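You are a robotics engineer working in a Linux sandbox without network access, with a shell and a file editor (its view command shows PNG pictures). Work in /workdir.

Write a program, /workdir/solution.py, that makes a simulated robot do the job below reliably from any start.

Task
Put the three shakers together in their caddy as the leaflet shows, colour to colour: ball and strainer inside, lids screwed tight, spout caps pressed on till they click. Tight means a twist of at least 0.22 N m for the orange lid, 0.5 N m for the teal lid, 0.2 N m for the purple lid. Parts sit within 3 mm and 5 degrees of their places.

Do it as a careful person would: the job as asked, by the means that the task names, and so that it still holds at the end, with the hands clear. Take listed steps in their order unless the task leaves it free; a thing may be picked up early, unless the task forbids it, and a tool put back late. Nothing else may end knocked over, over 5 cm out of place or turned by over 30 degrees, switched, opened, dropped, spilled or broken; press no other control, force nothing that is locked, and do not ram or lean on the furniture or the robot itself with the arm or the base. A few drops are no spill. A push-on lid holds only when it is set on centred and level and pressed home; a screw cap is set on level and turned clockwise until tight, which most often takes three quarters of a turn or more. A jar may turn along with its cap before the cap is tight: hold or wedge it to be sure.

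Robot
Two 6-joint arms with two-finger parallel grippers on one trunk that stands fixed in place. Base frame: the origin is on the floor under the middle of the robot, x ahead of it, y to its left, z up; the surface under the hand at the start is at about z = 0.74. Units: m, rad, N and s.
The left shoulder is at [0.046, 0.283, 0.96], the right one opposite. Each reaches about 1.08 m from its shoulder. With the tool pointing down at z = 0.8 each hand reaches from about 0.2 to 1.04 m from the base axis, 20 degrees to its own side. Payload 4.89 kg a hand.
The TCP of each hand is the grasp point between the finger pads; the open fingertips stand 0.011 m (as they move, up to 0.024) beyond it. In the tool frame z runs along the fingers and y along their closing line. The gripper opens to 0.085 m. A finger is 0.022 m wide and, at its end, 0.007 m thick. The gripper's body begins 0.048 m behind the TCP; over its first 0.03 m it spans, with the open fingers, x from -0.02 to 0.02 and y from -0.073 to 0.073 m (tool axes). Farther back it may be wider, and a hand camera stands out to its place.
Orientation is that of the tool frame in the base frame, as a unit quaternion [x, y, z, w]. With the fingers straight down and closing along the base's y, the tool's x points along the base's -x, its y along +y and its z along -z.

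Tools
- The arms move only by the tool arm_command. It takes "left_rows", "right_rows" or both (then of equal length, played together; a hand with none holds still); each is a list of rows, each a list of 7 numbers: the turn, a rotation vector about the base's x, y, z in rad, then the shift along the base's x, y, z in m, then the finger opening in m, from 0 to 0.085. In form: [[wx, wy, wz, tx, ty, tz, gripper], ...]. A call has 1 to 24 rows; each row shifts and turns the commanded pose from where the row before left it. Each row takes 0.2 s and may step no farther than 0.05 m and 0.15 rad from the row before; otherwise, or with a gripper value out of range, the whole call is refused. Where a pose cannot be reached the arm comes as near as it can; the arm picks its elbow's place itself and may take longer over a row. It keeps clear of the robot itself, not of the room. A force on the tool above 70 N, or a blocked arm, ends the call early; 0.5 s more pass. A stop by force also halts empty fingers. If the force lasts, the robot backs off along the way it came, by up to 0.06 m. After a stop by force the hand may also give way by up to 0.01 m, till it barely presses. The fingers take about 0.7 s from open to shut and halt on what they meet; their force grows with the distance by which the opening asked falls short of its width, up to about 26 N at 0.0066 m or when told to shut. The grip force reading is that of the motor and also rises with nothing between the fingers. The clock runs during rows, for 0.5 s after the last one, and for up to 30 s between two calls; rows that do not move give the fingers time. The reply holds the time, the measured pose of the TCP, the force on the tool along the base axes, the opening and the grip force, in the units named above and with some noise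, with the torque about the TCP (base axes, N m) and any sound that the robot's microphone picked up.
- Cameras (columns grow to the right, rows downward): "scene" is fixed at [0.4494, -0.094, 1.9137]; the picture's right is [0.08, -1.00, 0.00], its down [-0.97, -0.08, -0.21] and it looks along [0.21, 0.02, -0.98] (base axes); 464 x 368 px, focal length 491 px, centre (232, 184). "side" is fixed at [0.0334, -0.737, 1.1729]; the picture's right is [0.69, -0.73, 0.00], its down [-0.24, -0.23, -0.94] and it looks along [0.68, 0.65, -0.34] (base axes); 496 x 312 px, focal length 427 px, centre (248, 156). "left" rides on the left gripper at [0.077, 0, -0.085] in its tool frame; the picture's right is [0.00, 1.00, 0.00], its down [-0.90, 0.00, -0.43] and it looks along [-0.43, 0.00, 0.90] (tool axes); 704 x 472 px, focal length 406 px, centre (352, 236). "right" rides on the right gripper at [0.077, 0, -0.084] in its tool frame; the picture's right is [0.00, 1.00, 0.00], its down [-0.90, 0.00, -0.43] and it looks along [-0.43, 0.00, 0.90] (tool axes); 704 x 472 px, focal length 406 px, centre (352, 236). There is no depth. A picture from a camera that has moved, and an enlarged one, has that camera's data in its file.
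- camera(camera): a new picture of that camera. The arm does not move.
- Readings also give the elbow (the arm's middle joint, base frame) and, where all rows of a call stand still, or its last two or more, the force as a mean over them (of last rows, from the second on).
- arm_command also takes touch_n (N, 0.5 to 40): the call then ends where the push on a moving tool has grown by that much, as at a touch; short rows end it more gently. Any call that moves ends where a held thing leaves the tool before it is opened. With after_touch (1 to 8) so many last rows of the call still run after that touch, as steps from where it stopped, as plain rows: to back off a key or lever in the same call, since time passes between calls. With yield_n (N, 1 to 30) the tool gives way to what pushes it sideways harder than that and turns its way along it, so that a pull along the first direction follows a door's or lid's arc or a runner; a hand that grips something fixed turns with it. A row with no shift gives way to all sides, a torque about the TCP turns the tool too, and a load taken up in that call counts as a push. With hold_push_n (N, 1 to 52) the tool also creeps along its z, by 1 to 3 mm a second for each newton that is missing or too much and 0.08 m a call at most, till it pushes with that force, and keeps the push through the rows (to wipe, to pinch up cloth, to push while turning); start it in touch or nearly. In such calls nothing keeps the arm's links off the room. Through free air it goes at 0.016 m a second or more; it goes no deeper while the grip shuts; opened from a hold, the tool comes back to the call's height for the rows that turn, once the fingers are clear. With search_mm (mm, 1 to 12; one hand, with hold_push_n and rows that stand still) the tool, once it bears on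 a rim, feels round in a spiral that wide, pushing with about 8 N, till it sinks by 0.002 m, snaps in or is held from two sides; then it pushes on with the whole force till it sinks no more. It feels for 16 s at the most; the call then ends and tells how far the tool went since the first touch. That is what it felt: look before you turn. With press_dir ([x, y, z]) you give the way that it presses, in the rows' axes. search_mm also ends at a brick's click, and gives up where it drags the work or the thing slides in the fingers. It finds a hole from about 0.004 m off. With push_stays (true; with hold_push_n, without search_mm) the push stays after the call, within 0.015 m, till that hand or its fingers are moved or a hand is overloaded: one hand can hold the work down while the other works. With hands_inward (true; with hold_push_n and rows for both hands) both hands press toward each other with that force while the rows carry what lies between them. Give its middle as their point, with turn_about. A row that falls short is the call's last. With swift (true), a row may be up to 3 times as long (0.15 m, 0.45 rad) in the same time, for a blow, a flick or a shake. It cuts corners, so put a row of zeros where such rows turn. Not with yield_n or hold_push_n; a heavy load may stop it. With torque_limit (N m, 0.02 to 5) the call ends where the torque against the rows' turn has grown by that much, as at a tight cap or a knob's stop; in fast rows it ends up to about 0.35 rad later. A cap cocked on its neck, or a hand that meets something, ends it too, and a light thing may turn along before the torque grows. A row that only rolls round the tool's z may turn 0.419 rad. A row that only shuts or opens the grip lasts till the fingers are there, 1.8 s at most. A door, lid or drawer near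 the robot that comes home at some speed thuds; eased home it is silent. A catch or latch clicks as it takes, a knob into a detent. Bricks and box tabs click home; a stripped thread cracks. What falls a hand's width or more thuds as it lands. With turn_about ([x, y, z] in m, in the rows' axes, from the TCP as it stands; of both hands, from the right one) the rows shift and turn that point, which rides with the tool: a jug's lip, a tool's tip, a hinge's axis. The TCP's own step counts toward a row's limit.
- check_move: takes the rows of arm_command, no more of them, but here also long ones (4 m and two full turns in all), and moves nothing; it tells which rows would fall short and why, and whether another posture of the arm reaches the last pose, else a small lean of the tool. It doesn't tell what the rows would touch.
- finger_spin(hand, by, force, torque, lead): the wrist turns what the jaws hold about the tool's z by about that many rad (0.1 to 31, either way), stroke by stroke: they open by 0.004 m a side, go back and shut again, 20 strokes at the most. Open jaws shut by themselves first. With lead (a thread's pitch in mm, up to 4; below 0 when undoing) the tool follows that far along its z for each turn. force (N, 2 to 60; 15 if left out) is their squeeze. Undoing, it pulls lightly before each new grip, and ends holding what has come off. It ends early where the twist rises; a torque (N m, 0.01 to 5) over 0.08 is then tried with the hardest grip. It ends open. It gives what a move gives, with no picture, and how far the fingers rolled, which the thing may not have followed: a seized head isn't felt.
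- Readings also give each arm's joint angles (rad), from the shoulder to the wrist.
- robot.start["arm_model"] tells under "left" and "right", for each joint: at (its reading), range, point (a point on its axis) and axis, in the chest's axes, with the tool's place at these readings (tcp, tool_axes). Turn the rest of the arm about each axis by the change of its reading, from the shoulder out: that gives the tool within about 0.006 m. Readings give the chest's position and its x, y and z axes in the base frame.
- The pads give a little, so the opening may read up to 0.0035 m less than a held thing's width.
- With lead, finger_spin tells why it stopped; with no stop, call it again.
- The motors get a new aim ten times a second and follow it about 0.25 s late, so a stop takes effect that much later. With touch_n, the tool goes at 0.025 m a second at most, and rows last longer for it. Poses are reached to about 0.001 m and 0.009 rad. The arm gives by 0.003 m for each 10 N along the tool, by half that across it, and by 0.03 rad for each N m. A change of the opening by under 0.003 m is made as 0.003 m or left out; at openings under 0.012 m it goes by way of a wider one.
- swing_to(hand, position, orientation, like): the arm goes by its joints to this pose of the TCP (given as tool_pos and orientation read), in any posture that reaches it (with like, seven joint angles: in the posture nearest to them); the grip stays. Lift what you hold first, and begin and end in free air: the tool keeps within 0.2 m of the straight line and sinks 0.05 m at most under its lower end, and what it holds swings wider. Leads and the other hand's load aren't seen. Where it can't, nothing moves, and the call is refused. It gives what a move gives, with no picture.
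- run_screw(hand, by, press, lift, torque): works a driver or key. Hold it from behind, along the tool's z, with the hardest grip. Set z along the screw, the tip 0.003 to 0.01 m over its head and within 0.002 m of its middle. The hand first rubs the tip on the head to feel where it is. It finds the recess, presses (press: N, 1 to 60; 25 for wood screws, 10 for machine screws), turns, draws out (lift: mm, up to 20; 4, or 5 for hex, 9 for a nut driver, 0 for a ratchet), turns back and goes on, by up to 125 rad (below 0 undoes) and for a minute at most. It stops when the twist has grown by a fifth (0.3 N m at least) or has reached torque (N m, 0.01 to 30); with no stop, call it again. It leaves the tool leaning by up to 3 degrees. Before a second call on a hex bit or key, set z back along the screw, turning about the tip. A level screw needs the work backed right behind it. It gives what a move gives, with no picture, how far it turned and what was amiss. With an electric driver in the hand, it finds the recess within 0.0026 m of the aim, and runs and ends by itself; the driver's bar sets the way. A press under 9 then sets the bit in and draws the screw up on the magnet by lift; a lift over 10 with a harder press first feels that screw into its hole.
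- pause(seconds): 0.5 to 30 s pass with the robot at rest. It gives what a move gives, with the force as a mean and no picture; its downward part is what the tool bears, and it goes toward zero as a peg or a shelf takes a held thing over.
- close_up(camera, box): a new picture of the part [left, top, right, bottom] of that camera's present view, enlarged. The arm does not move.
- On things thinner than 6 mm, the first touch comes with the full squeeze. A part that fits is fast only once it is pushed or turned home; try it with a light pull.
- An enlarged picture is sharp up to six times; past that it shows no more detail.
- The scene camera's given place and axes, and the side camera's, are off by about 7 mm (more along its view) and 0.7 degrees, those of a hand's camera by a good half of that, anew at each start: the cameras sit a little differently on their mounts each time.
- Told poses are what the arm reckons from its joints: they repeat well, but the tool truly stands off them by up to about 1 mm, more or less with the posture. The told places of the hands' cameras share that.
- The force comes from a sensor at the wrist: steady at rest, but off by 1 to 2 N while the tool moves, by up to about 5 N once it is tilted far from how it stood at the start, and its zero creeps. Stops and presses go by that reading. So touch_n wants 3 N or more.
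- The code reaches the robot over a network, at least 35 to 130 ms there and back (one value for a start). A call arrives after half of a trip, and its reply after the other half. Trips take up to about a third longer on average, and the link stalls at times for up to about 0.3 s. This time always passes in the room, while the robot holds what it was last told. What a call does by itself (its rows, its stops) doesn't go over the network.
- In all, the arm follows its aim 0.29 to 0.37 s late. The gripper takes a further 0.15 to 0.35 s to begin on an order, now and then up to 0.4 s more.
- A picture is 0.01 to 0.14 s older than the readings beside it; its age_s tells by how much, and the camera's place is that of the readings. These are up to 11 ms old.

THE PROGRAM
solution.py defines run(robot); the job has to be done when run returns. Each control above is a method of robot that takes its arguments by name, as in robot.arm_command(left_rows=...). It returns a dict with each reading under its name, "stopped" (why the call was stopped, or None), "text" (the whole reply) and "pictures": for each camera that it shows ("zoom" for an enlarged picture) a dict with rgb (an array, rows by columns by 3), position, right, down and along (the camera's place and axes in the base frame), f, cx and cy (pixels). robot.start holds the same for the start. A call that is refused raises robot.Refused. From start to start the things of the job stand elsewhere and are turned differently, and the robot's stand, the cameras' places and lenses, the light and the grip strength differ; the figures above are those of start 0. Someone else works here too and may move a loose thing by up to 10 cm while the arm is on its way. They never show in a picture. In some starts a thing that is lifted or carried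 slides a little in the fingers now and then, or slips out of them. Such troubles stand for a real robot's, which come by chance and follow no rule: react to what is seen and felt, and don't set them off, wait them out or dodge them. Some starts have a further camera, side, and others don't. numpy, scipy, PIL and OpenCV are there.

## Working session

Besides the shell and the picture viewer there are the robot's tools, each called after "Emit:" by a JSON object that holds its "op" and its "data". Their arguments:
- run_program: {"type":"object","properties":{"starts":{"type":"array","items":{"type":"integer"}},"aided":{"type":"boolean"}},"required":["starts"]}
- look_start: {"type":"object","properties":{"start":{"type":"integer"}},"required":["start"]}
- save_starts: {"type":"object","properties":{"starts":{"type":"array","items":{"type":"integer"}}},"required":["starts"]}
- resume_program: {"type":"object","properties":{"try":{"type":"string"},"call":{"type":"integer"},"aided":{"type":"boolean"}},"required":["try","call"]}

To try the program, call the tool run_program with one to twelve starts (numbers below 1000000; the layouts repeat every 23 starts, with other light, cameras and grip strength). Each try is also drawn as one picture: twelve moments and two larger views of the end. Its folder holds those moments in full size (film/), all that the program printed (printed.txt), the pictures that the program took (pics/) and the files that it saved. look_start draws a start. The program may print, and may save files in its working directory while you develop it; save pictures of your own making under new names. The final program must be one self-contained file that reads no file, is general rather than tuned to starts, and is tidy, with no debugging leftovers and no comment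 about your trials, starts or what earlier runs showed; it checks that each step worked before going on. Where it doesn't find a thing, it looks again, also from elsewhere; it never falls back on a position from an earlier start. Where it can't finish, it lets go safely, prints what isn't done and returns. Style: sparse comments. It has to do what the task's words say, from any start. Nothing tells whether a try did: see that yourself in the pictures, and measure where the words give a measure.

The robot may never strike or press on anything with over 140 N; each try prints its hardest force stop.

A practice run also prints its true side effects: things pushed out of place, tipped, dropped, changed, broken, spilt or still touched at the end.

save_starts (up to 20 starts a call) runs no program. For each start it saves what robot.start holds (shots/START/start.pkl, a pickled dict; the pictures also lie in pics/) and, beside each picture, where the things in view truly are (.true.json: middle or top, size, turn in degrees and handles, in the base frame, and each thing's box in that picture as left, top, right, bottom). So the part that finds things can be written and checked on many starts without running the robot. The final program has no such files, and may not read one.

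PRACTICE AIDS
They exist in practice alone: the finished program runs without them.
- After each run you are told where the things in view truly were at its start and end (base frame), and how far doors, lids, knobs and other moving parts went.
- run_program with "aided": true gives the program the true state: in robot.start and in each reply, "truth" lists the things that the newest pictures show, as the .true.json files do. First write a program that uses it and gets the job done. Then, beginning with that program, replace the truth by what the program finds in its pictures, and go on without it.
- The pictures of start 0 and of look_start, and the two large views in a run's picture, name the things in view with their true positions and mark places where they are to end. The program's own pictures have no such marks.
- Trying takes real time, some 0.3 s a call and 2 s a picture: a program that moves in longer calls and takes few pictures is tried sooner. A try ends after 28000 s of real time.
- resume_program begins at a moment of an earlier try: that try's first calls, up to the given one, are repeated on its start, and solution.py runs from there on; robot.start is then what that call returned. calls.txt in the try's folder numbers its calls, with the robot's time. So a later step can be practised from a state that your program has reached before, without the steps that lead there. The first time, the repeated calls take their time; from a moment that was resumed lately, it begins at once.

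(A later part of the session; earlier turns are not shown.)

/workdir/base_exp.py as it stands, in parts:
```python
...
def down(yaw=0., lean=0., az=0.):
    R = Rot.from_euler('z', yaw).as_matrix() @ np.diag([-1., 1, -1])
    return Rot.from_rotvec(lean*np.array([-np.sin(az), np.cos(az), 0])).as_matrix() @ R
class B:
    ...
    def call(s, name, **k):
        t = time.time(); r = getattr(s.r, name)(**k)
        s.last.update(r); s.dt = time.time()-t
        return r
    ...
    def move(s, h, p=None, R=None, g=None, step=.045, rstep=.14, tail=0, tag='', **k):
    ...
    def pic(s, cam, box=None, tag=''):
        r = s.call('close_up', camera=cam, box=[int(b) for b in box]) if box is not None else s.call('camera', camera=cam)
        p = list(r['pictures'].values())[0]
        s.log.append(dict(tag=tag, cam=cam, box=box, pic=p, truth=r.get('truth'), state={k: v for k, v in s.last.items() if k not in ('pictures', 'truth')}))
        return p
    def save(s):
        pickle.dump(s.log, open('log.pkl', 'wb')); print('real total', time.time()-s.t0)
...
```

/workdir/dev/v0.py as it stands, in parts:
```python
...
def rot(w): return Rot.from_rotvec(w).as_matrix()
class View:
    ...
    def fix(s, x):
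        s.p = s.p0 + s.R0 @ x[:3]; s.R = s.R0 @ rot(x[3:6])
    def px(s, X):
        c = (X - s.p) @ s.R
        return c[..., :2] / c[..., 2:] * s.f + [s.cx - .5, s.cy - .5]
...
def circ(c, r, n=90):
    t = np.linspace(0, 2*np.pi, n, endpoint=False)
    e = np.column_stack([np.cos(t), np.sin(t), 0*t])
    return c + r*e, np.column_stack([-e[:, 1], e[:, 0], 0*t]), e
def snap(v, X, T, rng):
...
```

View /workdir/tmp/scene.png

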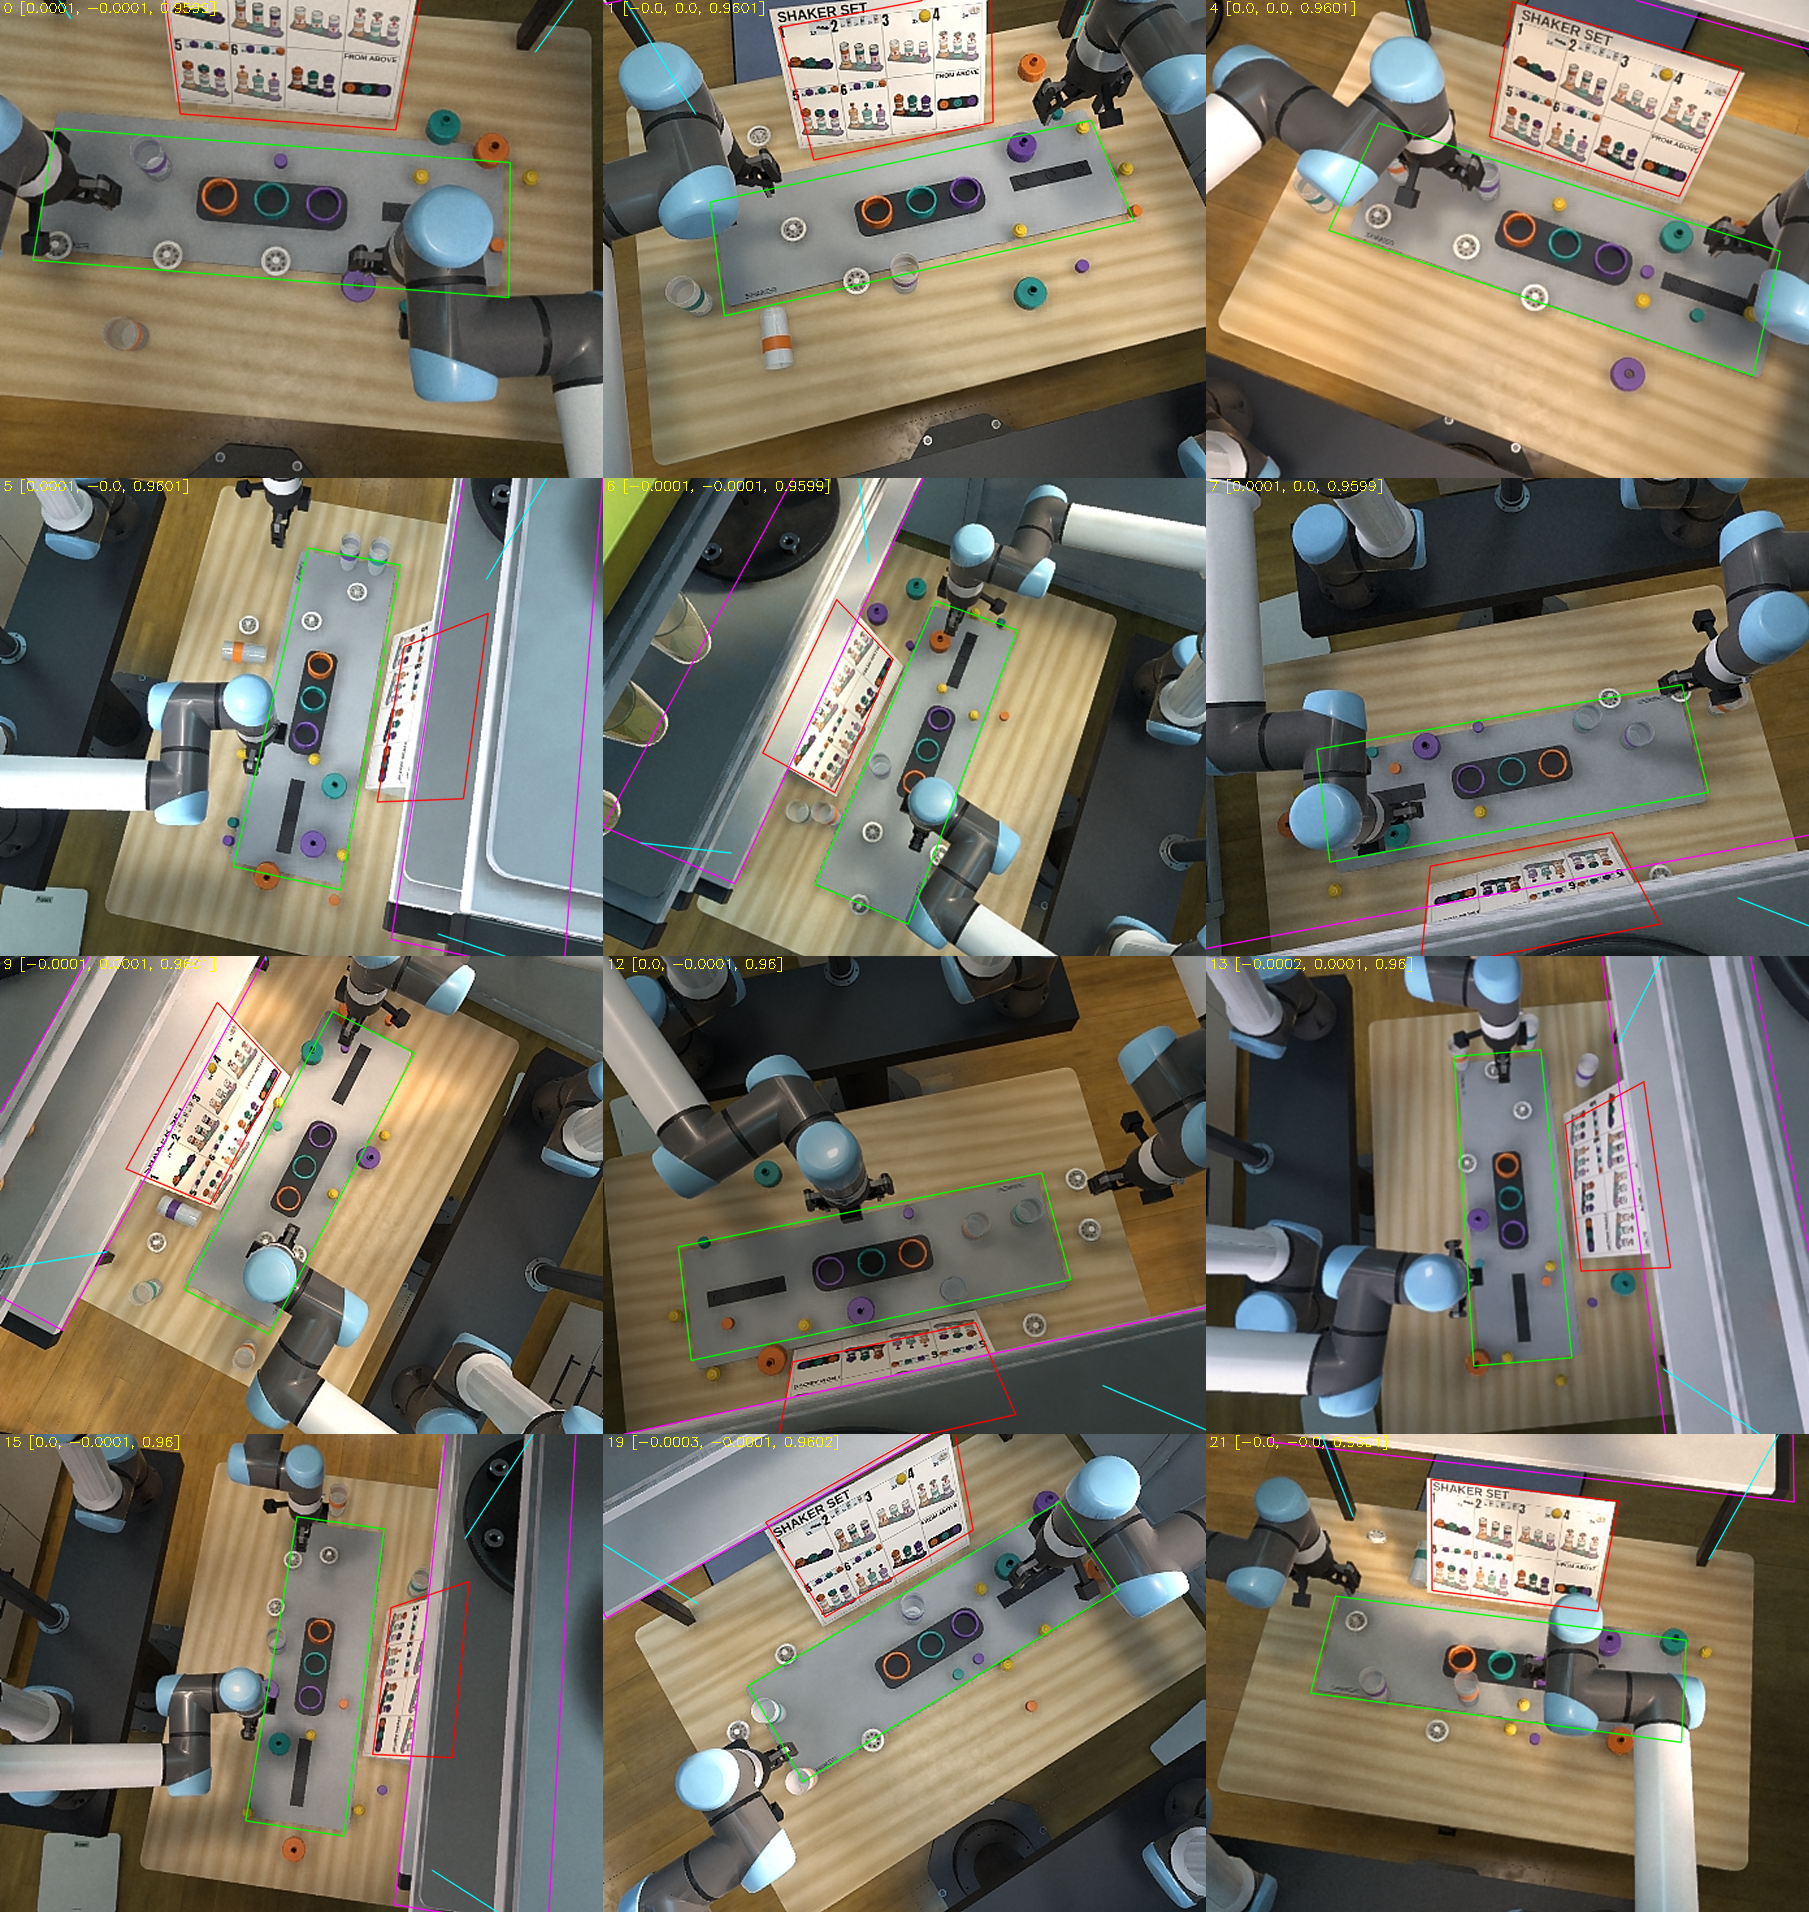

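View /workdir/tmp/side.png

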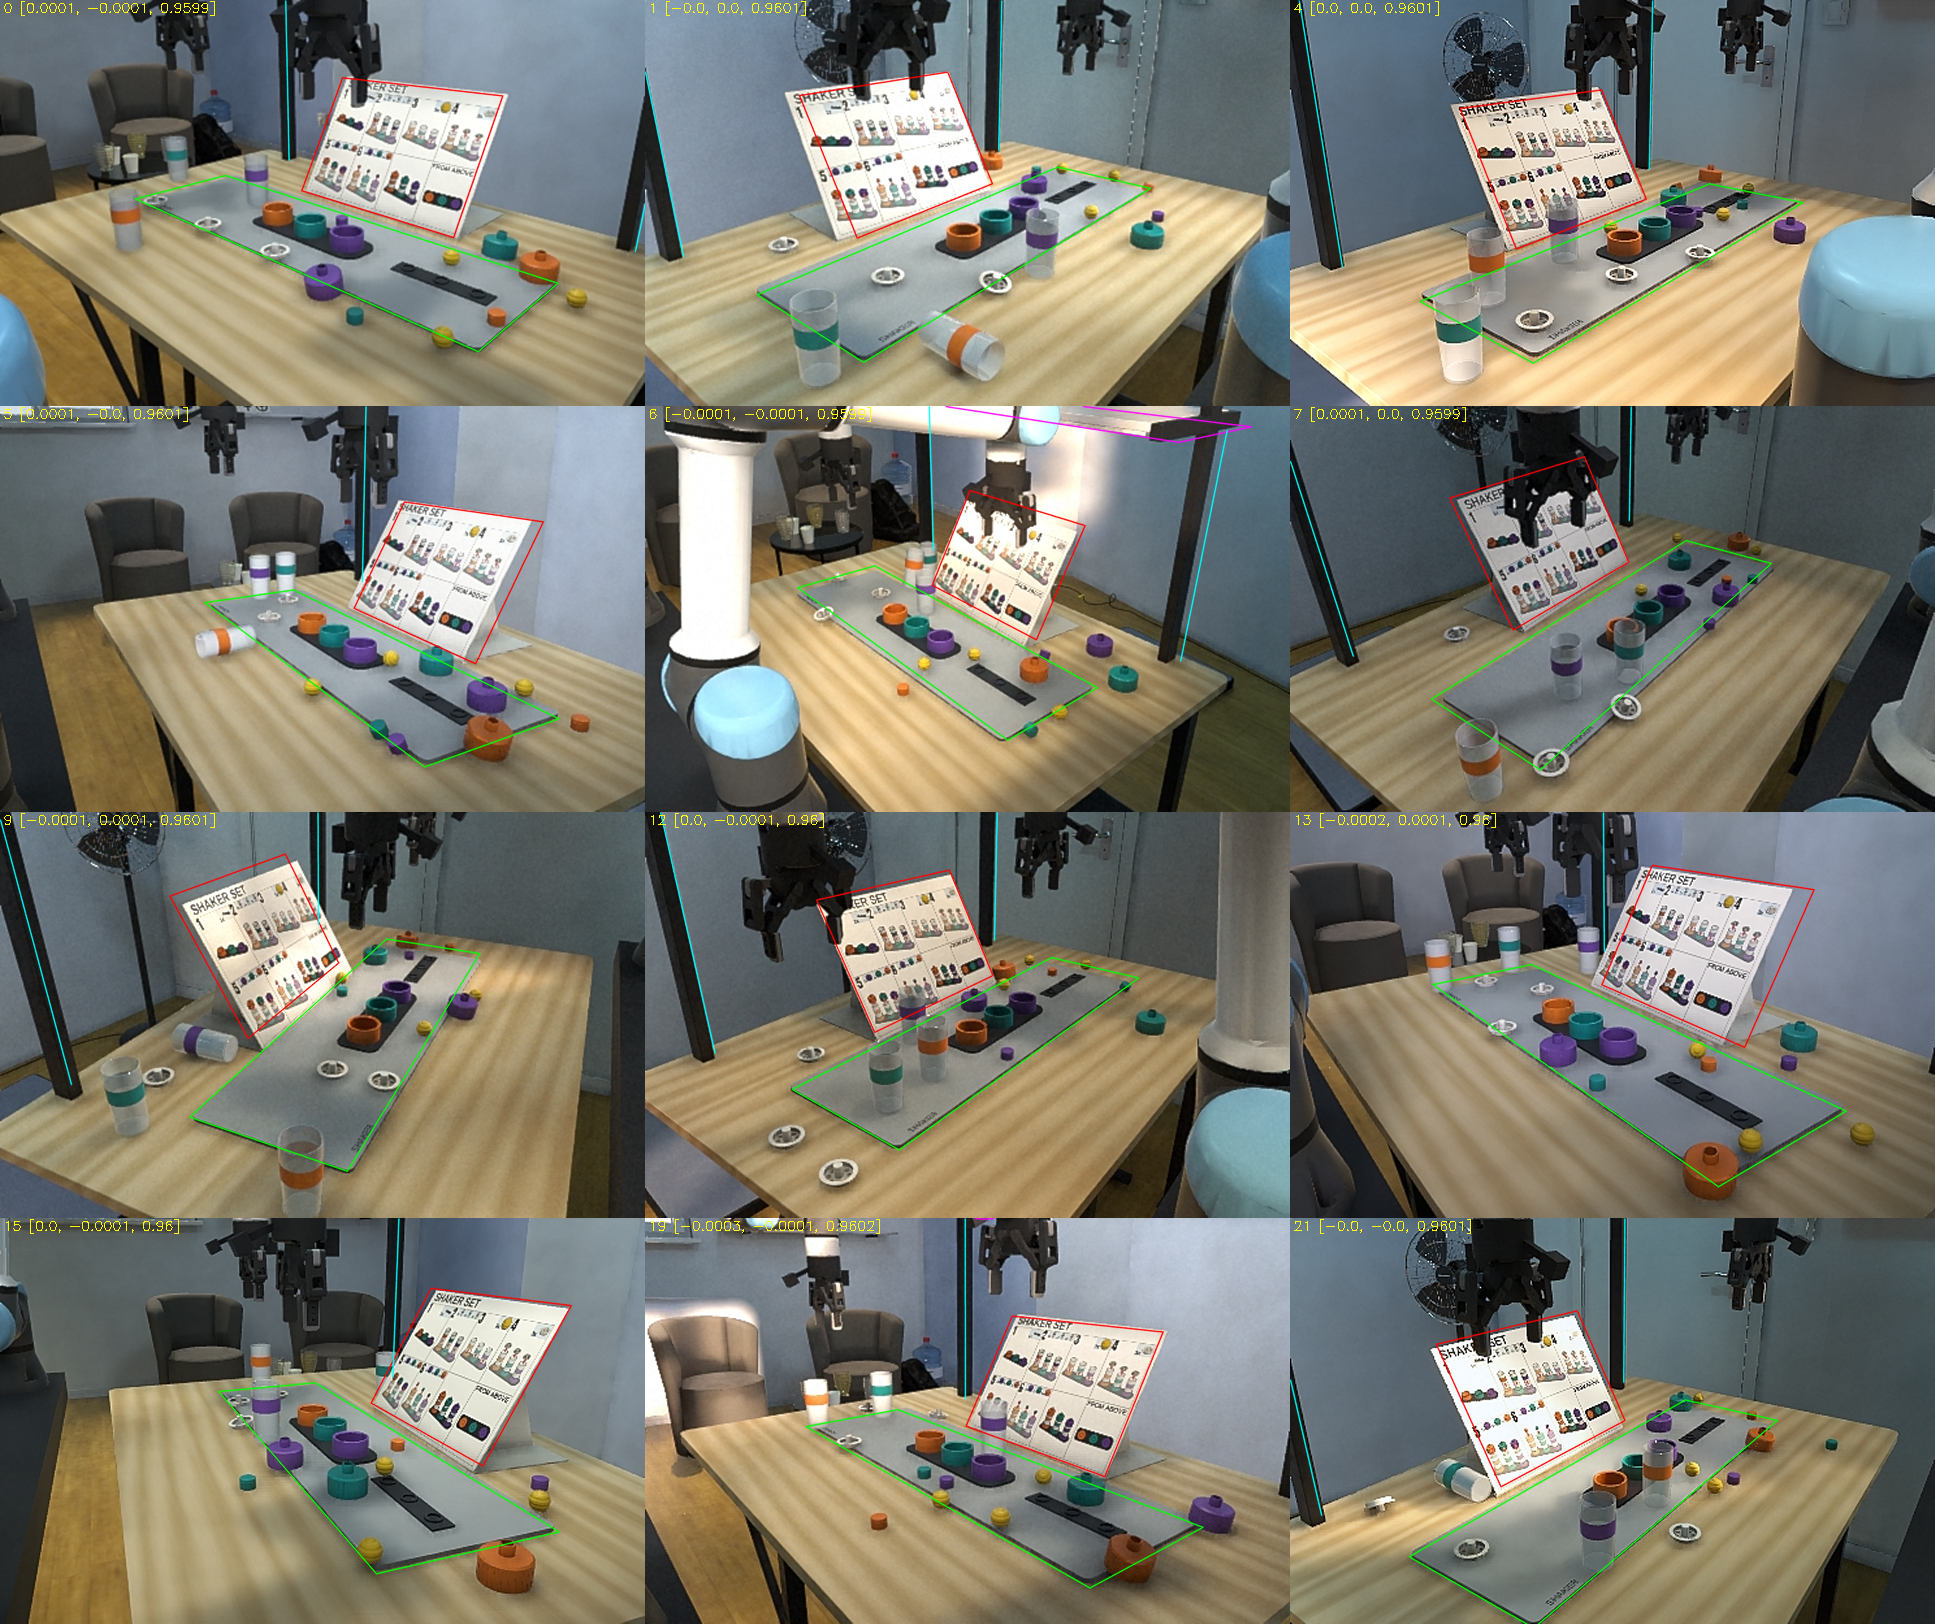

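```bash
cd /workdir && python - <<'E'
import pickle, numpy as np
from scipy.spatial.transform import Rotation as Rot
np.set_printoptions(precision=5,suppress=True,linewidth=200)
s=pickle.load(open('shots/2/start.pkl','rb'))
print({k:v for k,v in s['pictures']['left'].items() if k!='rgb'})
for k in range(0,23,3):
    s=pickle.load(open(f'shots/{k}/start.pkl','rb'))
    for h in ('left','right'):
        p=s['pictures'][h]; R=Rot.from_quat(s[h+'_orientation']).as_matrix()
        print(k,h,R.T@(np.array(p['position'])-s[h+'_tool_pos']),Rot.from_matrix(R.T@np.c_[p['right'],p['down'],p['along']]).as_rotvec(),p['f'],p['rgb'].shape,p['cx'],p['cy'])
for r in ('004','006'):
  for l in pickle.load(open(f'runs/{r}_start2/log.pkl','rb')):
    h=l['cam']
    if h not in('left','right'): continue
    p=l['pic']; s=l['state']; R=Rot.from_quat(s[h+'_orientation']).as_matrix()
    print(l['tag'],h,(R.T@(np.array(p['position'])-s[h+'_tool_pos'])*1000).round(1),(Rot.from_matrix(R.T@np.c_[p['right'],p['down'],p['along']]).as_rotvec()*1000).round(1))
E
```

```text
{'position': array([0.4751, 0.095 , 1.1613]), 'right': array([-0.0001,  1.    , -0.0011]), 'down': array([0.903 , 0.0006, 0.4295]), 'along': array([ 0.4295, -0.0009, -0.903 ]), 'f': 405.9, 'cx': 352.0, 'cy': 236.0, 'age_s': 0.041}
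0 left [ 0.0758 -0.0005 -0.0843] [-0.34738 -0.34747  1.54392] 405.9 (472, 704, 3) 352.0 236.0
0 right [ 0.0773  -0.00005 -0.0847 ] [-0.3479  -0.34721  1.54292] 405.9 (472, 704, 3) 352.0 236.0
3 left [ 0.07723 -0.00102 -0.08445] [-0.34822 -0.34573  1.54393] 405.9 (472, 704, 3) 352.0 236.0
3 right [ 0.0769   0.00012 -0.0851 ] [-0.34832 -0.34875  1.54283] 405.9 (472, 704, 3) 352.0 236.0
6 left [ 0.0761   0.00065 -0.0846 ] [-0.34812 -0.34727  1.54071] 405.9 (472, 704, 3) 352.0 236.0
6 right [ 0.0771  -0.00045 -0.0851 ] [-0.3487  -0.34784  1.5417 ] 405.9 (472, 704, 3) 352.0 236.0
9 left [ 0.07793  0.0004  -0.08426] [-0.34841 -0.34735  1.54063] 405.9 (472, 704, 3) 352.0 236.0
9 right [ 0.07623 -0.00015 -0.08505] [-0.34825 -0.34699  1.54047] 405.9 (472, 704, 3) 352.0 236.0
12 left [ 0.07583  0.00005 -0.08435] [-0.34959 -0.34923  1.54178] 405.9 (472, 704, 3) 352.0 236.0
12 right [ 0.0773   0.00007 -0.0848 ] [-0.34888 -0.35188  1.54304] 405.9 (472, 704, 3) 352.0 236.0
15 left [ 0.07677 -0.00135 -0.08425] [-0.34944 -0.34973  1.54139] 405.9 (472, 704, 3) 352.0 236.0
15 right [ 0.077    0.00033 -0.0852 ] [-0.35025 -0.34918  1.54306] 405.9 (472, 704, 3) 352.0 236.0
18 left [ 0.0779 -0.0002 -0.0841] [-0.34854 -0.34992  1.54036] 405.9 (472, 704, 3) 352.0 236.0
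18 right [ 0.0767  -0.00005 -0.085  ] [-0.34931 -0.34957  1.54043] 405.9 (472, 704, 3) 352.0 236.0
21 left [ 0.07577 -0.00035 -0.08455] [-0.3491  -0.34807  1.54258] 405.9 (472, 704, 3) 352.0 236.0
21 right [ 0.0771  -0.00005 -0.0848 ] [-0.34974 -0.3484   1.54147] 405.9 (472, 704, 3) 352.0 236.0
cal right [ 76.7   0.3 -84.9] [-348.6 -347.7 1542. ]
cal right [ 76.6   0.2 -84.9] [-344.7 -348.2 1543.6]
cal right [ 76.9   0.3 -84.7] [-349.6 -349.1 1543.3]
cal right [ 76.9   0.1 -84.9] [-348.6 -348.9 1540.4]
cal right [ 77.2   0.1 -84.7] [-350.2 -349.6 1542.4]
cal right [ 76.7  -0.4 -85. ] [-348.8 -348.3 1542. ]
cal right [ 77.2   0.4 -84.8] [-349.4 -352.5 1542.1]
teal lid right [ 76.7   0.3 -85.3] [-347.6 -349.6 1543.3]
teal lid right [ 76.9   0.4 -85. ] [-348.6 -350.  1541.2]
teal spout cap right [ 76.7   0.1 -85.2] [-346.4 -348.9 1543.9]
teal spout cap right [ 76.8  -0.  -84.9] [-348.3 -348.7 1541.1]
mixing ball right [ 76.5   0.1 -84.9] [-345.6 -349.2 1541.9]
mixing ball right [ 76.8   0.  -85.2] [-348.3 -348.7 1541.4]
cal left [ 77.4  -0.7 -84.1] [-347.3 -348.1 1542.7]
cal left [ 77.   -1.4 -83.9] [-348.8 -347.  1544.8]
cal left [ 75.8  -0.5 -84.4] [-348.5 -349.  1542.2]
cal left [ 77.3  -0.7 -84.7] [-347.8 -350.2 1542.1]
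cal left [ 78.1   0.3 -84.7] [-348.2 -348.9 1542.8]
cal left [ 77.4  -0.9 -84.3] [-347.5 -348.5 1541. ]
ring left [ 77.4  -0.9 -84.2] [-347.6 -348.3 1540.9]
purple shaker cup left [ 77.3  -0.7 -84.1] [-348.8 -350.8 1543.2]
purple shaker cup left [ 76.9  -0.8 -84.5] [-347.9 -349.7 1542.2]
white strainer left [ 77.2  -0.6 -84.3] [-348.1 -349.8 1542.9]
white strainer left [ 76.8  -1.2 -84.5] [-348.8 -348.5 1541.1]
room left [ 77.2  -0.8 -84.7] [-347.7 -348.5 1540.9]
fingers left [ 77.3  -1.  -84.3] [-349.3 -348.9 1542.8]
fingers left [ 77.3  -1.  -84.3] [-349.3 -349.  1542.7]
fingers left [ 77.3  -1.  -84.3] [-349.3 -349.  1542.7]
fingers left [ 77.3  -1.  -84.3] [-349.3 -349.  1542.7]
fingers left [ 77.3  -1.  -84.3] [-349.3 -349.  1542.7]
cup held left [ 77.7  -1.2 -84.3] [-349.2 -349.  1542.3]
cup over well left [ 77.   -0.8 -84.4] [-347.9 -349.  1541.7]
cup in well left [ 77.1  -0.8 -84.6] [-346.6 -349.  1541.7]
cup placed left [ 76.8  -0.9 -84.3] [-347.2 -347.5 1542.3]
at ball right [ 76.8   0.5 -84.8] [-346.8 -349.4 1543.4]
ball held right [ 76.7   0.3 -85.1] [-346.6 -348.9 1541.7]
ball over cup right [ 76.8   0.1 -84.9] [-347.2 -349.  1541.4]
ball dropped right [ 76.6   0.1 -85.2] [-347.4 -348.1 1541.9]
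at strainer left [ 77.2  -1.1 -84.2] [-348.8 -347.9 1542.6]
strainer held left [ 77.5  -0.9 -84.4] [-346.9 -348.7 1542.4]
strainer over cup left [ 77.3  -0.9 -84.4] [-347.7 -349.2 1542.2]
strainer on cup left [ 77.2  -0.9 -84.5] [-346.8 -348.6 1542.7]
strainer placed left [ 77.3  -0.7 -84.6] [-348.5 -349.4 1542.5]
at lid right [ 76.7   0.1 -85.1] [-347.2 -349.7 1543.4]
lid held right [ 76.9   0.4 -85.2] [-346.9 -348.6 1541.8]
lid over cup right [ 77.1   0.5 -84.7] [-348.1 -350.  1541.6]
lid on cup right [ 77.1  -0.  -84.7] [-348.  -349.2 1541.8]
```

```bash
cd /workdir/dev && cat > cal1.py <<'E'
from v0 import *
import sys
L = pickle.load(open('../runs/004_start2/log.pkl', 'rb'))
ids = [i for i, l in enumerate(L) if l['tag'] == 'cal']
M = rot([-.3484,-.3488,1.5422])
x0=np.load('cal2.npy')[:18]
for a in (-1,0,.5,1,2):
    V = {}
    for i in ids:
        v=View(L[i]['pic']); h=L[i]['cam']; R=v.R0@M.T
        p=np.array(L[i]['state'][h+'_tool_pos'])+R@[.077,0,-.0848]
        v.p0=v.p0+a*(p-v.p0); V[i]=v
    def wells(x): 
        d = np.array([np.cos(x[15]), np.sin(x[15]), 0]); return [x[12:15] + k*x[16]*d for k in (-1, 0, 1)]
    x=x0.copy()
    for it, rng in enumerate([5, 3, 2, 1.5, 1.5]):
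        obs = []
        for i in ids:
            v = V[i]; v.fix(x[:6] if L[i]['cam'] == 'right' else x[6:12])
            for k, c in enumerate(wells(x)):
                X, T, e = circ(c, x[17])
                ok = ((v.p - X)*e).sum(1) < -0.01
                if not ok.any(): continue
                m, n, g = snap(v, X[ok], T[ok], rng)
                obs.append((i, k, e[ok], m, n, g))
        def res(x):
            W = wells(x); out = []
            for i, k, e, m, n, g in obs:
                v = V[i]; v.fix(x[:6] if L[i]['cam'] == 'right' else x[6:12])
                out.append(((v.px(W[k]+x[17]*e) - m)*n).sum(1))
            return np.concatenate(out)
        r = least_squares(res, x, loss='cauchy', f_scale=max(.3, rng/6), x_scale=.001); x = r.x
    cam=np.concatenate([[L[o[0]]['cam']]*len(o[2]) for o in obs])
    print(a, [np.median(abs(r.fun[cam==h])).round(3) for h in ('right','left')], (x*1000).round(1))
E
python cal1.py
```

```text
-1 [np.float64(0.228), np.float64(0.397)] [  -0.4   -0.     4.7   -4.2    4.     3.6   -0.8    1.2   -2.5   -6.    18.     1.4  582.7 -152.3  783.  1551.6   94.9   31.4]
0 [np.float64(0.191), np.float64(0.265)] [   0.5    0.     4.4   -4.5    1.7    7.9    0.    -0.4   -2.4   -9.1   12.2    6.1  582.8 -152.4  783.  1546.7   95.    31.4]
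0.5 [np.float64(0.198), np.float64(0.235)] [   0.9    0.     4.2   -4.8    0.5    9.4    0.7   -1.1   -2.3  -10.6    8.7    8.   582.9 -152.5  782.9 1545.    95.1   31.5]
1 [np.float64(0.2), np.float64(0.233)] [   1.4    0.1    4.1   -4.9   -0.6   10.3    1.6   -1.5   -2.1  -11.3    4.8    9.   583.  -152.5  782.8 1544.1   95.1   31.5]
2 [np.float64(0.233), np.float64(0.368)] [   1.9    0.1    3.2   -5.    -2.    11.6    3.8   -3.6   -2.5  -15.8   -3.8   10.9  583.1 -152.5  782.7 1542.5   95.4   31.6]
```

```bash
cd /workdir && head -c 1500 runs/004_start2/calls.txt; echo; head -c 2500 runs/004_start2/printed.txt; ls runs/004_start2; cat runs/004_start2/pics/$(ls runs/004_start2/pics | grep json | sed -n 9p) | head -c 600
```

```text
1 2.6 s arm_command
2 4.9 s arm_command
3 5.0 s camera
4 6.7 s arm_command
5 6.9 s camera
6 10.3 s arm_command
7 10.3 s camera
8 13.5 s arm_command
9 13.6 s camera
10 16.7 s arm_command
11 16.8 s camera
12 19.3 s arm_command
13 19.4 s camera
14 22.6 s arm_command
15 22.6 s camera
16 25.2 s arm_command
17 27.7 s arm_command
18 27.8 s close_up
19 30.3 s arm_command
20 30.4 s close_up
21 33.0 s arm_command
22 33.0 s close_up
23 35.6 s arm_command
24 35.7 s close_up
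25 38.2 s arm_command
26 38.3 s close_up
27 40.8 s arm_command
28 40.9 s close_up
29 43.0 s arm_command
30 46.9 s arm_command
31 46.9 s camera
32 48.7 s arm_command
33 48.8 s camera
34 52.0 s arm_command
35 52.0 s camera
36 55.2 s arm_command
37 55.2 s camera
38 58.4 s arm_command
39 58.5 s camera
40 61.6 s arm_command
41 61.7 s camera
42 61.8 s close_up
43 63.9 s arm_command
44 64.0 s close_up
45 66.5 s arm_command
46 66.6 s close_up
47 69.2 s arm_command
48 69.2 s close_up
49 71.8 s arm_command
50 71.9 s close_up
51 74.0 s arm_command
52 74.1 s camera
53 76.0 s arm_command
54 77.0 s arm_command
55 77.0 s camera
56 78.4 s arm_command
57 78.5 s camera
58 80.0 s arm_command
59 80.1 s camera
60 81.4 s arm_command
61 81.5 s camera
62 82.8 s arm_command
63 82.9 s camera

/workdir/runs/004_start2
move           t=2.6 real=1.7 p=[0.4498, 0.4501, 1.0999] q=[0.0, 1.0, -0.002, 0.001] F=[0.5, 0.2, -0.1] M=[-0.02, 0.06, -0.01] w=0.0851 gf=0.0 stop=None []
want [ 0.533  -0.152   0.9522] [ 0.      1.      0.     -0.0015]
move           t=4.9 real=2.1 p=[0.5329, -0.1517, 0.9522] q=[0.0, 1.0, -0.001, 0.0] F=[0.0, -0.5, 0.1] M=[0.07, -0.02, -0.03] w=0.0851 gf=0.0 stop=None []
[0.269, 0.19, 0.0, 1.866, 2.056, 1.573, 0.267]
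pic 0 cal right real=0.7 ['stopped', 'text', 'taken', 'truth']
want [ 0.6172 -0.152   1.1062] [ 0.      0.9756  0.     -0.2197]
move           t=6.7 real=1.0 p=[0.6172, -0.1519, 1.1064] q=[-0.001, 0.976, 0.001, -0.219] F=[-1.0, -0.7, 0.4] M=[0.11, -0.12, -0.08] w=0.0851 gf=0.2 stop=None []
[0.195, 0.545, 0.0, 0.915, 1.025, 1.487, 0.176]
pic 1 cal right real=1.1 ['stopped', 'text', 'taken', 'truth']
want [ 0.5804 -0.2029  0.9522] [-0.6816  0.7317 -0.001  -0.0011]
move           t=10.3 real=2.0 p=[0.5797, -0.2022, 0.9528] q=[-0.681, 0.733, -0.004, -0.003] F=[0.1, 0.0, -0.3] M=[-0.02, 0.02, -0.01] w=0.0851 gf=0.0 stop=None []
[0.161, 0.234, 0.0, 1.808, 2.044, 1.58, -1.337]
pic 2 cal right real=0.7 ['stopped', 'text', 'taken', 'truth']
want [ 0.4491 -0.152   0.9432] [0.     0.9841 0.     0.1776]
move           t=13.5 real=2.0 p=[0.4495, -0.1523, 0.9425] q=[-0.001, 0.983, 0.003, 0.181] F=[0.6, 0.8, -0.9] M=[-0.1, 0.05, -0.02] w=0.0851 gf=0.1 stop=None []
[0.382, -0.037, 0.0, 2.299, 2.604, 1.698, 0.356]
pic 3 cal right real=1.5 ['stopped', 'text', 'taken', 'truth']
want [ 0.5804 -0.1011  0.9522] [ 0.6816  0.7317  0.001  -0.0011]
move           t=16.7 real=2.3 p=[0.5798, -0.1, 0.9526] q=[0.683, 0.731, 0.002, -0.004] F=[0.1, 0.2, -0.2] M=[-0.01, 0.03, -0.04] w=0.0851 gf=0.1 stop=None []
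[0.328, 0.335, 0.0, 1.674, 2.011, 1.562, 1.831]
pic 4 cal right real=0.7 ['stopped', 'text', 'taken', 'truth']
want [ 0.6126 -0.1348  0.9862] [ 0.9611  0.2668  0.0688 -0.0191]
move           t=19.3 real=1.5 p=[0.6129, -0.1346, 0.9861] q=[0.961, 0.268, 0.069, -0.02] F=[-0.2, 1.1, -0.7] M=[-0.16, -0.02, -0.05] w=0.0851 gf=0.0 stop=None []
[0.241, 0.271, 0.0, 1.714, 2.122, 1.527, 2.841]
pic 5 cal right real=0.8 ['stopped', 'text', 'taken', 'truth']
want [ 0.588  -0.1623  0.9884] [ 0.5564  0.8132  0.0964 -0.1409]
move           t=22.6 real=2.5 p=[0.5872, -0.1624, 0.9885] q=[0.558, 0.812, 0.098, -0.142] F=[0.9, 0.7, 0.0] M=[-0.09, 0.13, 0.02] w=0.0851 gf=0.0 stop=None []
[0.084, 0.253, 0.0, 1.698, 1.85, 1.241, 1.271]
pic 6 cal right real=0.6 ['stocalls.txt
film
film.png
log.pkl
pics
printed.txt
solution.py
{"position": [0.5749, -0.0237, 1.038], "right": [0.9977, 0.0679, -0.0021], "down": [0.0624, -0.9036, 0.4238], "along": [0.0268, -0.4229, -0.9058], "f": 405.9, "cx": 352.0, "cy": 236.0, "age_s": 0.031}
```

```bash
cd /workdir && cat base_exp.py > solution.py && cat >> solution.py <<'E'
def run(robot):
    b = B(robot); h = 'right'
    b.move('left', [.45, .45, 1.1])
    b.move(h, [.56, -.152, .93], down())
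    def go(d, n, tail=0):
        return b.call('arm_command', right_rows=[[0, 0, 0, *(np.array(d)/n).tolist(), .085]]*n + [[0]*6+[.085]]*tail)
    def rep(tag):
        p0 = np.array(b.last[h+'_tool_pos']); q0 = b.last[h+'_orientation']; a = b.pic(h, tag=tag)
        b.call('pause', seconds=1); p1 = np.array(b.last[h+'_tool_pos']); c = b.pic(h, tag=tag)
        print(tag, (p0-P)*1000, (p1-P)*1000, (a['position']-P)*1000, (c['position']-P)*1000, a['along'], c['along'])
    P = np.array([.56, -.152, .93])
    rep('first')
    for d in ([.06, 0, 0], [-.06, 0, 0], [0, .06, 0], [0, -.06, 0], [0, 0, .06], [0, 0, -.04]):
        go(d, 2); print('   away', (np.array(b.last[h+'_tool_pos'])-P-d)*1000); go(-np.array(d), 2 if d[1] == 0 else 6); rep(str(d))
    for d in ([.002, 0, 0], [0, .002, 0], [-.001, 0, 0], [0, -.001, 0], [.0005, 0, 0], [0, .0005, 0]):
        go(d, 1); P = P+d; rep(str(d))
    b.save()
E
```

```text
(no output)
```

Emit:
{"op": "run_program", "data": {"starts": [2], "aided": true}}

```text
start 2: the program ran to its end; ended at 48 s after 59 calls; force stops 0; side effects: none; picture: runs/011_start2/film.png
truly, at the start (base frame, m): shaker caddy middle [0.584, -0.152, 0.766], turned -91.0 degrees; orange shaker cup middle [0.584, 0.24, 0.803], turned 74.0 degrees; mixing ball middle [0.518, -0.389, 0.763], turned -104.0 degrees; white strainer middle [0.525, 0.047, 0.759], turned -55.0 degrees; teal shaker cup middle [0.672, 0.253, 0.803], turned 156.0 degrees; mixing ball middle [0.709, -0.412, 0.763], turned -115.0 degrees; white strainer middle [0.42, -0.027, 0.751], turned -173.0 degrees; purple shaker cup middle [0.658, 0.088, 0.803], turned -53.0 degrees; mixing ball middle [0.63, -0.415, 0.763], turned 120.0 degrees; white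 strainer middle [0.512, 0.154, 0.759], turned 110.0 degrees; orange lid middle [0.657, -0.49, 0.77], turned -154.0 degrees; orange spout cap middle [0.664, -0.235, 0.757], turned 87.0 degrees; teal lid middle [0.766, -0.52, 0.762], turned -144.0 degrees; teal spout cap middle [0.676, -0.337, 0.757], turned -128.0 degrees; purple lid middle [0.493, -0.661, 0.762], turned -176.0 degrees; purple spout cap middle [0.538, -0.327, 0.757], turned -169.0 degrees
truly, at the end (base frame, m): shaker caddy middle [0.584, -0.152, 0.766], turned -91.0 degrees; orange shaker cup middle [0.584, 0.24, 0.803], turned 74.0 degrees; mixing ball middle [0.518, -0.389, 0.763], turned -104.0 degrees; white strainer middle [0.525, 0.047, 0.759], turned -55.0 degrees; teal shaker cup middle [0.672, 0.253, 0.803], turned 156.0 degrees; mixing ball middle [0.709, -0.412, 0.763], turned -115.0 degrees; white strainer middle [0.42, -0.027, 0.751], turned -173.0 degrees; purple shaker cup middle [0.658, 0.088, 0.803], turned -53.0 degrees; mixing ball middle [0.63, -0.415, 0.763], turned 120.0 degrees; white strainer middle [0.512, 0.154, 0.759], turned 110.0 degrees; orange lid middle [0.657, -0.49, 0.77], turned -154.0 degrees; orange spout cap middle [0.664, -0.235, 0.757], turned 87.0 degrees; teal lid middle [0.766, -0.52, 0.762], turned -144.0 degrees; teal spout cap middle [0.676, -0.337, 0.757], turned -128.0 degrees; purple lid middle [0.493, -0.661, 0.762], turned -176.0 degrees; purple spout cap middle [0.538, -0.327, 0.757], turned -169.0 degrees
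move           t=2.5 real=2.1 p=[0.4492, 0.4498, 1.1001] q=[0.0, 1.0, -0.002, 0.001] F=[0.3, 0.4, -0.1] M=[-0.05, 0.05, 0.0] w=0.0851 gf=0.0 stop= []
move           t=4.8 real=1.9 p=[0.5596, -0.1514, 0.9291] q=[0.0, 1.0, -0.001, 0.0] F=[-0.2, 0.1, -0.3] M=[-0.01, -0.05, -0.02] w=0.0851 gf=0.0 stop= []
first [-0.4  0.6 -0.9] [-0.1  0.2 -0.7] [-76.9   1.   84.1] [-76.8   0.6  84.2] [ 0.4292 -0.0014 -0.9032] [ 0.4297 -0.0006 -0.903 ]
   away [ 0.6  0.8 -0.3]
[0.06, 0, 0] [ 0.3  0.4 -0.3] [ 0.5  0.5 -0.3] [-76.7   0.8  84.6] [-76.4   0.6  84.8] [ 0.4312 -0.0007 -0.9023] [ 0.4297 -0.001  -0.9029]
   away [-0.   0.  -0.4]
[-0.06, 0, 0] [ 0.   0.8 -0.5] [-0.2  0.6 -0.7] [-76.6   0.7  84.7] [-77.    0.8  84.4] [ 0.4282 -0.001  -0.9037] [ 0.4296 -0.0003 -0.903 ]
   away [-0.3  0.3 -0.4]
[0, 0.06, 0] [ 0.   0.3 -0.6] [ 0.   0.4 -0.7] [-76.7   0.5  84.4] [-76.7   0.6  84.3] [ 0.4298  0.0002 -0.9029] [ 0.4295 -0.0004 -0.903 ]
   away [ 0.6  0.3 -0.8]
[0, -0.06, 0] [ 0.3  0.2 -0.6] [ 0.3 -0.1 -0.6] [-76.5   0.6  84.4] [-76.5   0.3  84.3] [ 0.4294 -0.0009 -0.9031] [ 0.4296 -0.0004 -0.903 ]
   away [ 0.1 -0.1 -0.3]
[0, 0, 0.06] [-0.3  0.4 -0.9] [-0.4  0.3 -0.8] [-76.9   0.6  84.2] [-77.    0.6  84.2] [ 0.4289 -0.0006 -0.9033] [ 0.4296 -0.0004 -0.903 ]
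   away [-0.1  0.3 -0.6]
[0, 0, -0.04] [-0.2  0.5 -0.6] [-0.2  0.5 -0.6] [-76.8   0.7  84.3] [-76.7   0.7  84.3] [ 0.4301 -0.0003 -0.9027] [ 0.4295 -0.0004 -0.903 ]
[0.002, 0, 0] [ 0.   0.2 -0.8] [ 0.   0.2 -0.8] [-76.7   0.4  84.3] [-76.7   0.5  84.3] [ 0.4293 -0.0006 -0.9032] [ 0.4295 -0.0006 -0.9031]
[0, 0.002, 0] [ 0.1  0.3 -0.7] [ 0.1  0.3 -0.7] [-76.6   0.5  84.3] [-76.6   0.5  84.4] [ 0.4296 -0.001  -0.903 ] [ 0.4298 -0.0008 -0.9029]
[-0.001, 0, 0] [ 0.2  0.5 -0.6] [ 0.2  0.4 -0.7] [-76.6   0.5  84.2] [-76.6   0.5  84.2] [ 0.4299 -0.0003 -0.9028] [ 0.4297 -0.0003 -0.9029]
[0, -0.001, 0] [-0.1  0.3 -0.4] [-0.1  0.4 -0.5] [-76.6   0.6  84.2] [-76.6   0.6  84.2] [ 0.4297 -0.0005 -0.903 ] [ 0.4296 -0.0006 -0.903 ]
[0.0005, 0, 0] [-0.6  0.4 -0.5] [-0.6  0.4 -0.5] [-77.1   0.6  84.2] [-77.1   0.6  84.2] [ 0.4297 -0.0006 -0.903 ] [ 0.4296 -0.0006 -0.903 ]
[0, 0.0005, 0] [-0.6 -0.1 -0.5] [-0.6 -0.1 -0.5] [-77.1   0.1  84.2] [-77.1   0.1  84.2] [ 0.4296 -0.0006 -0.903 ] [ 0.4296 -0.0006 -0.903 ]
real total 49.506675481796265
```

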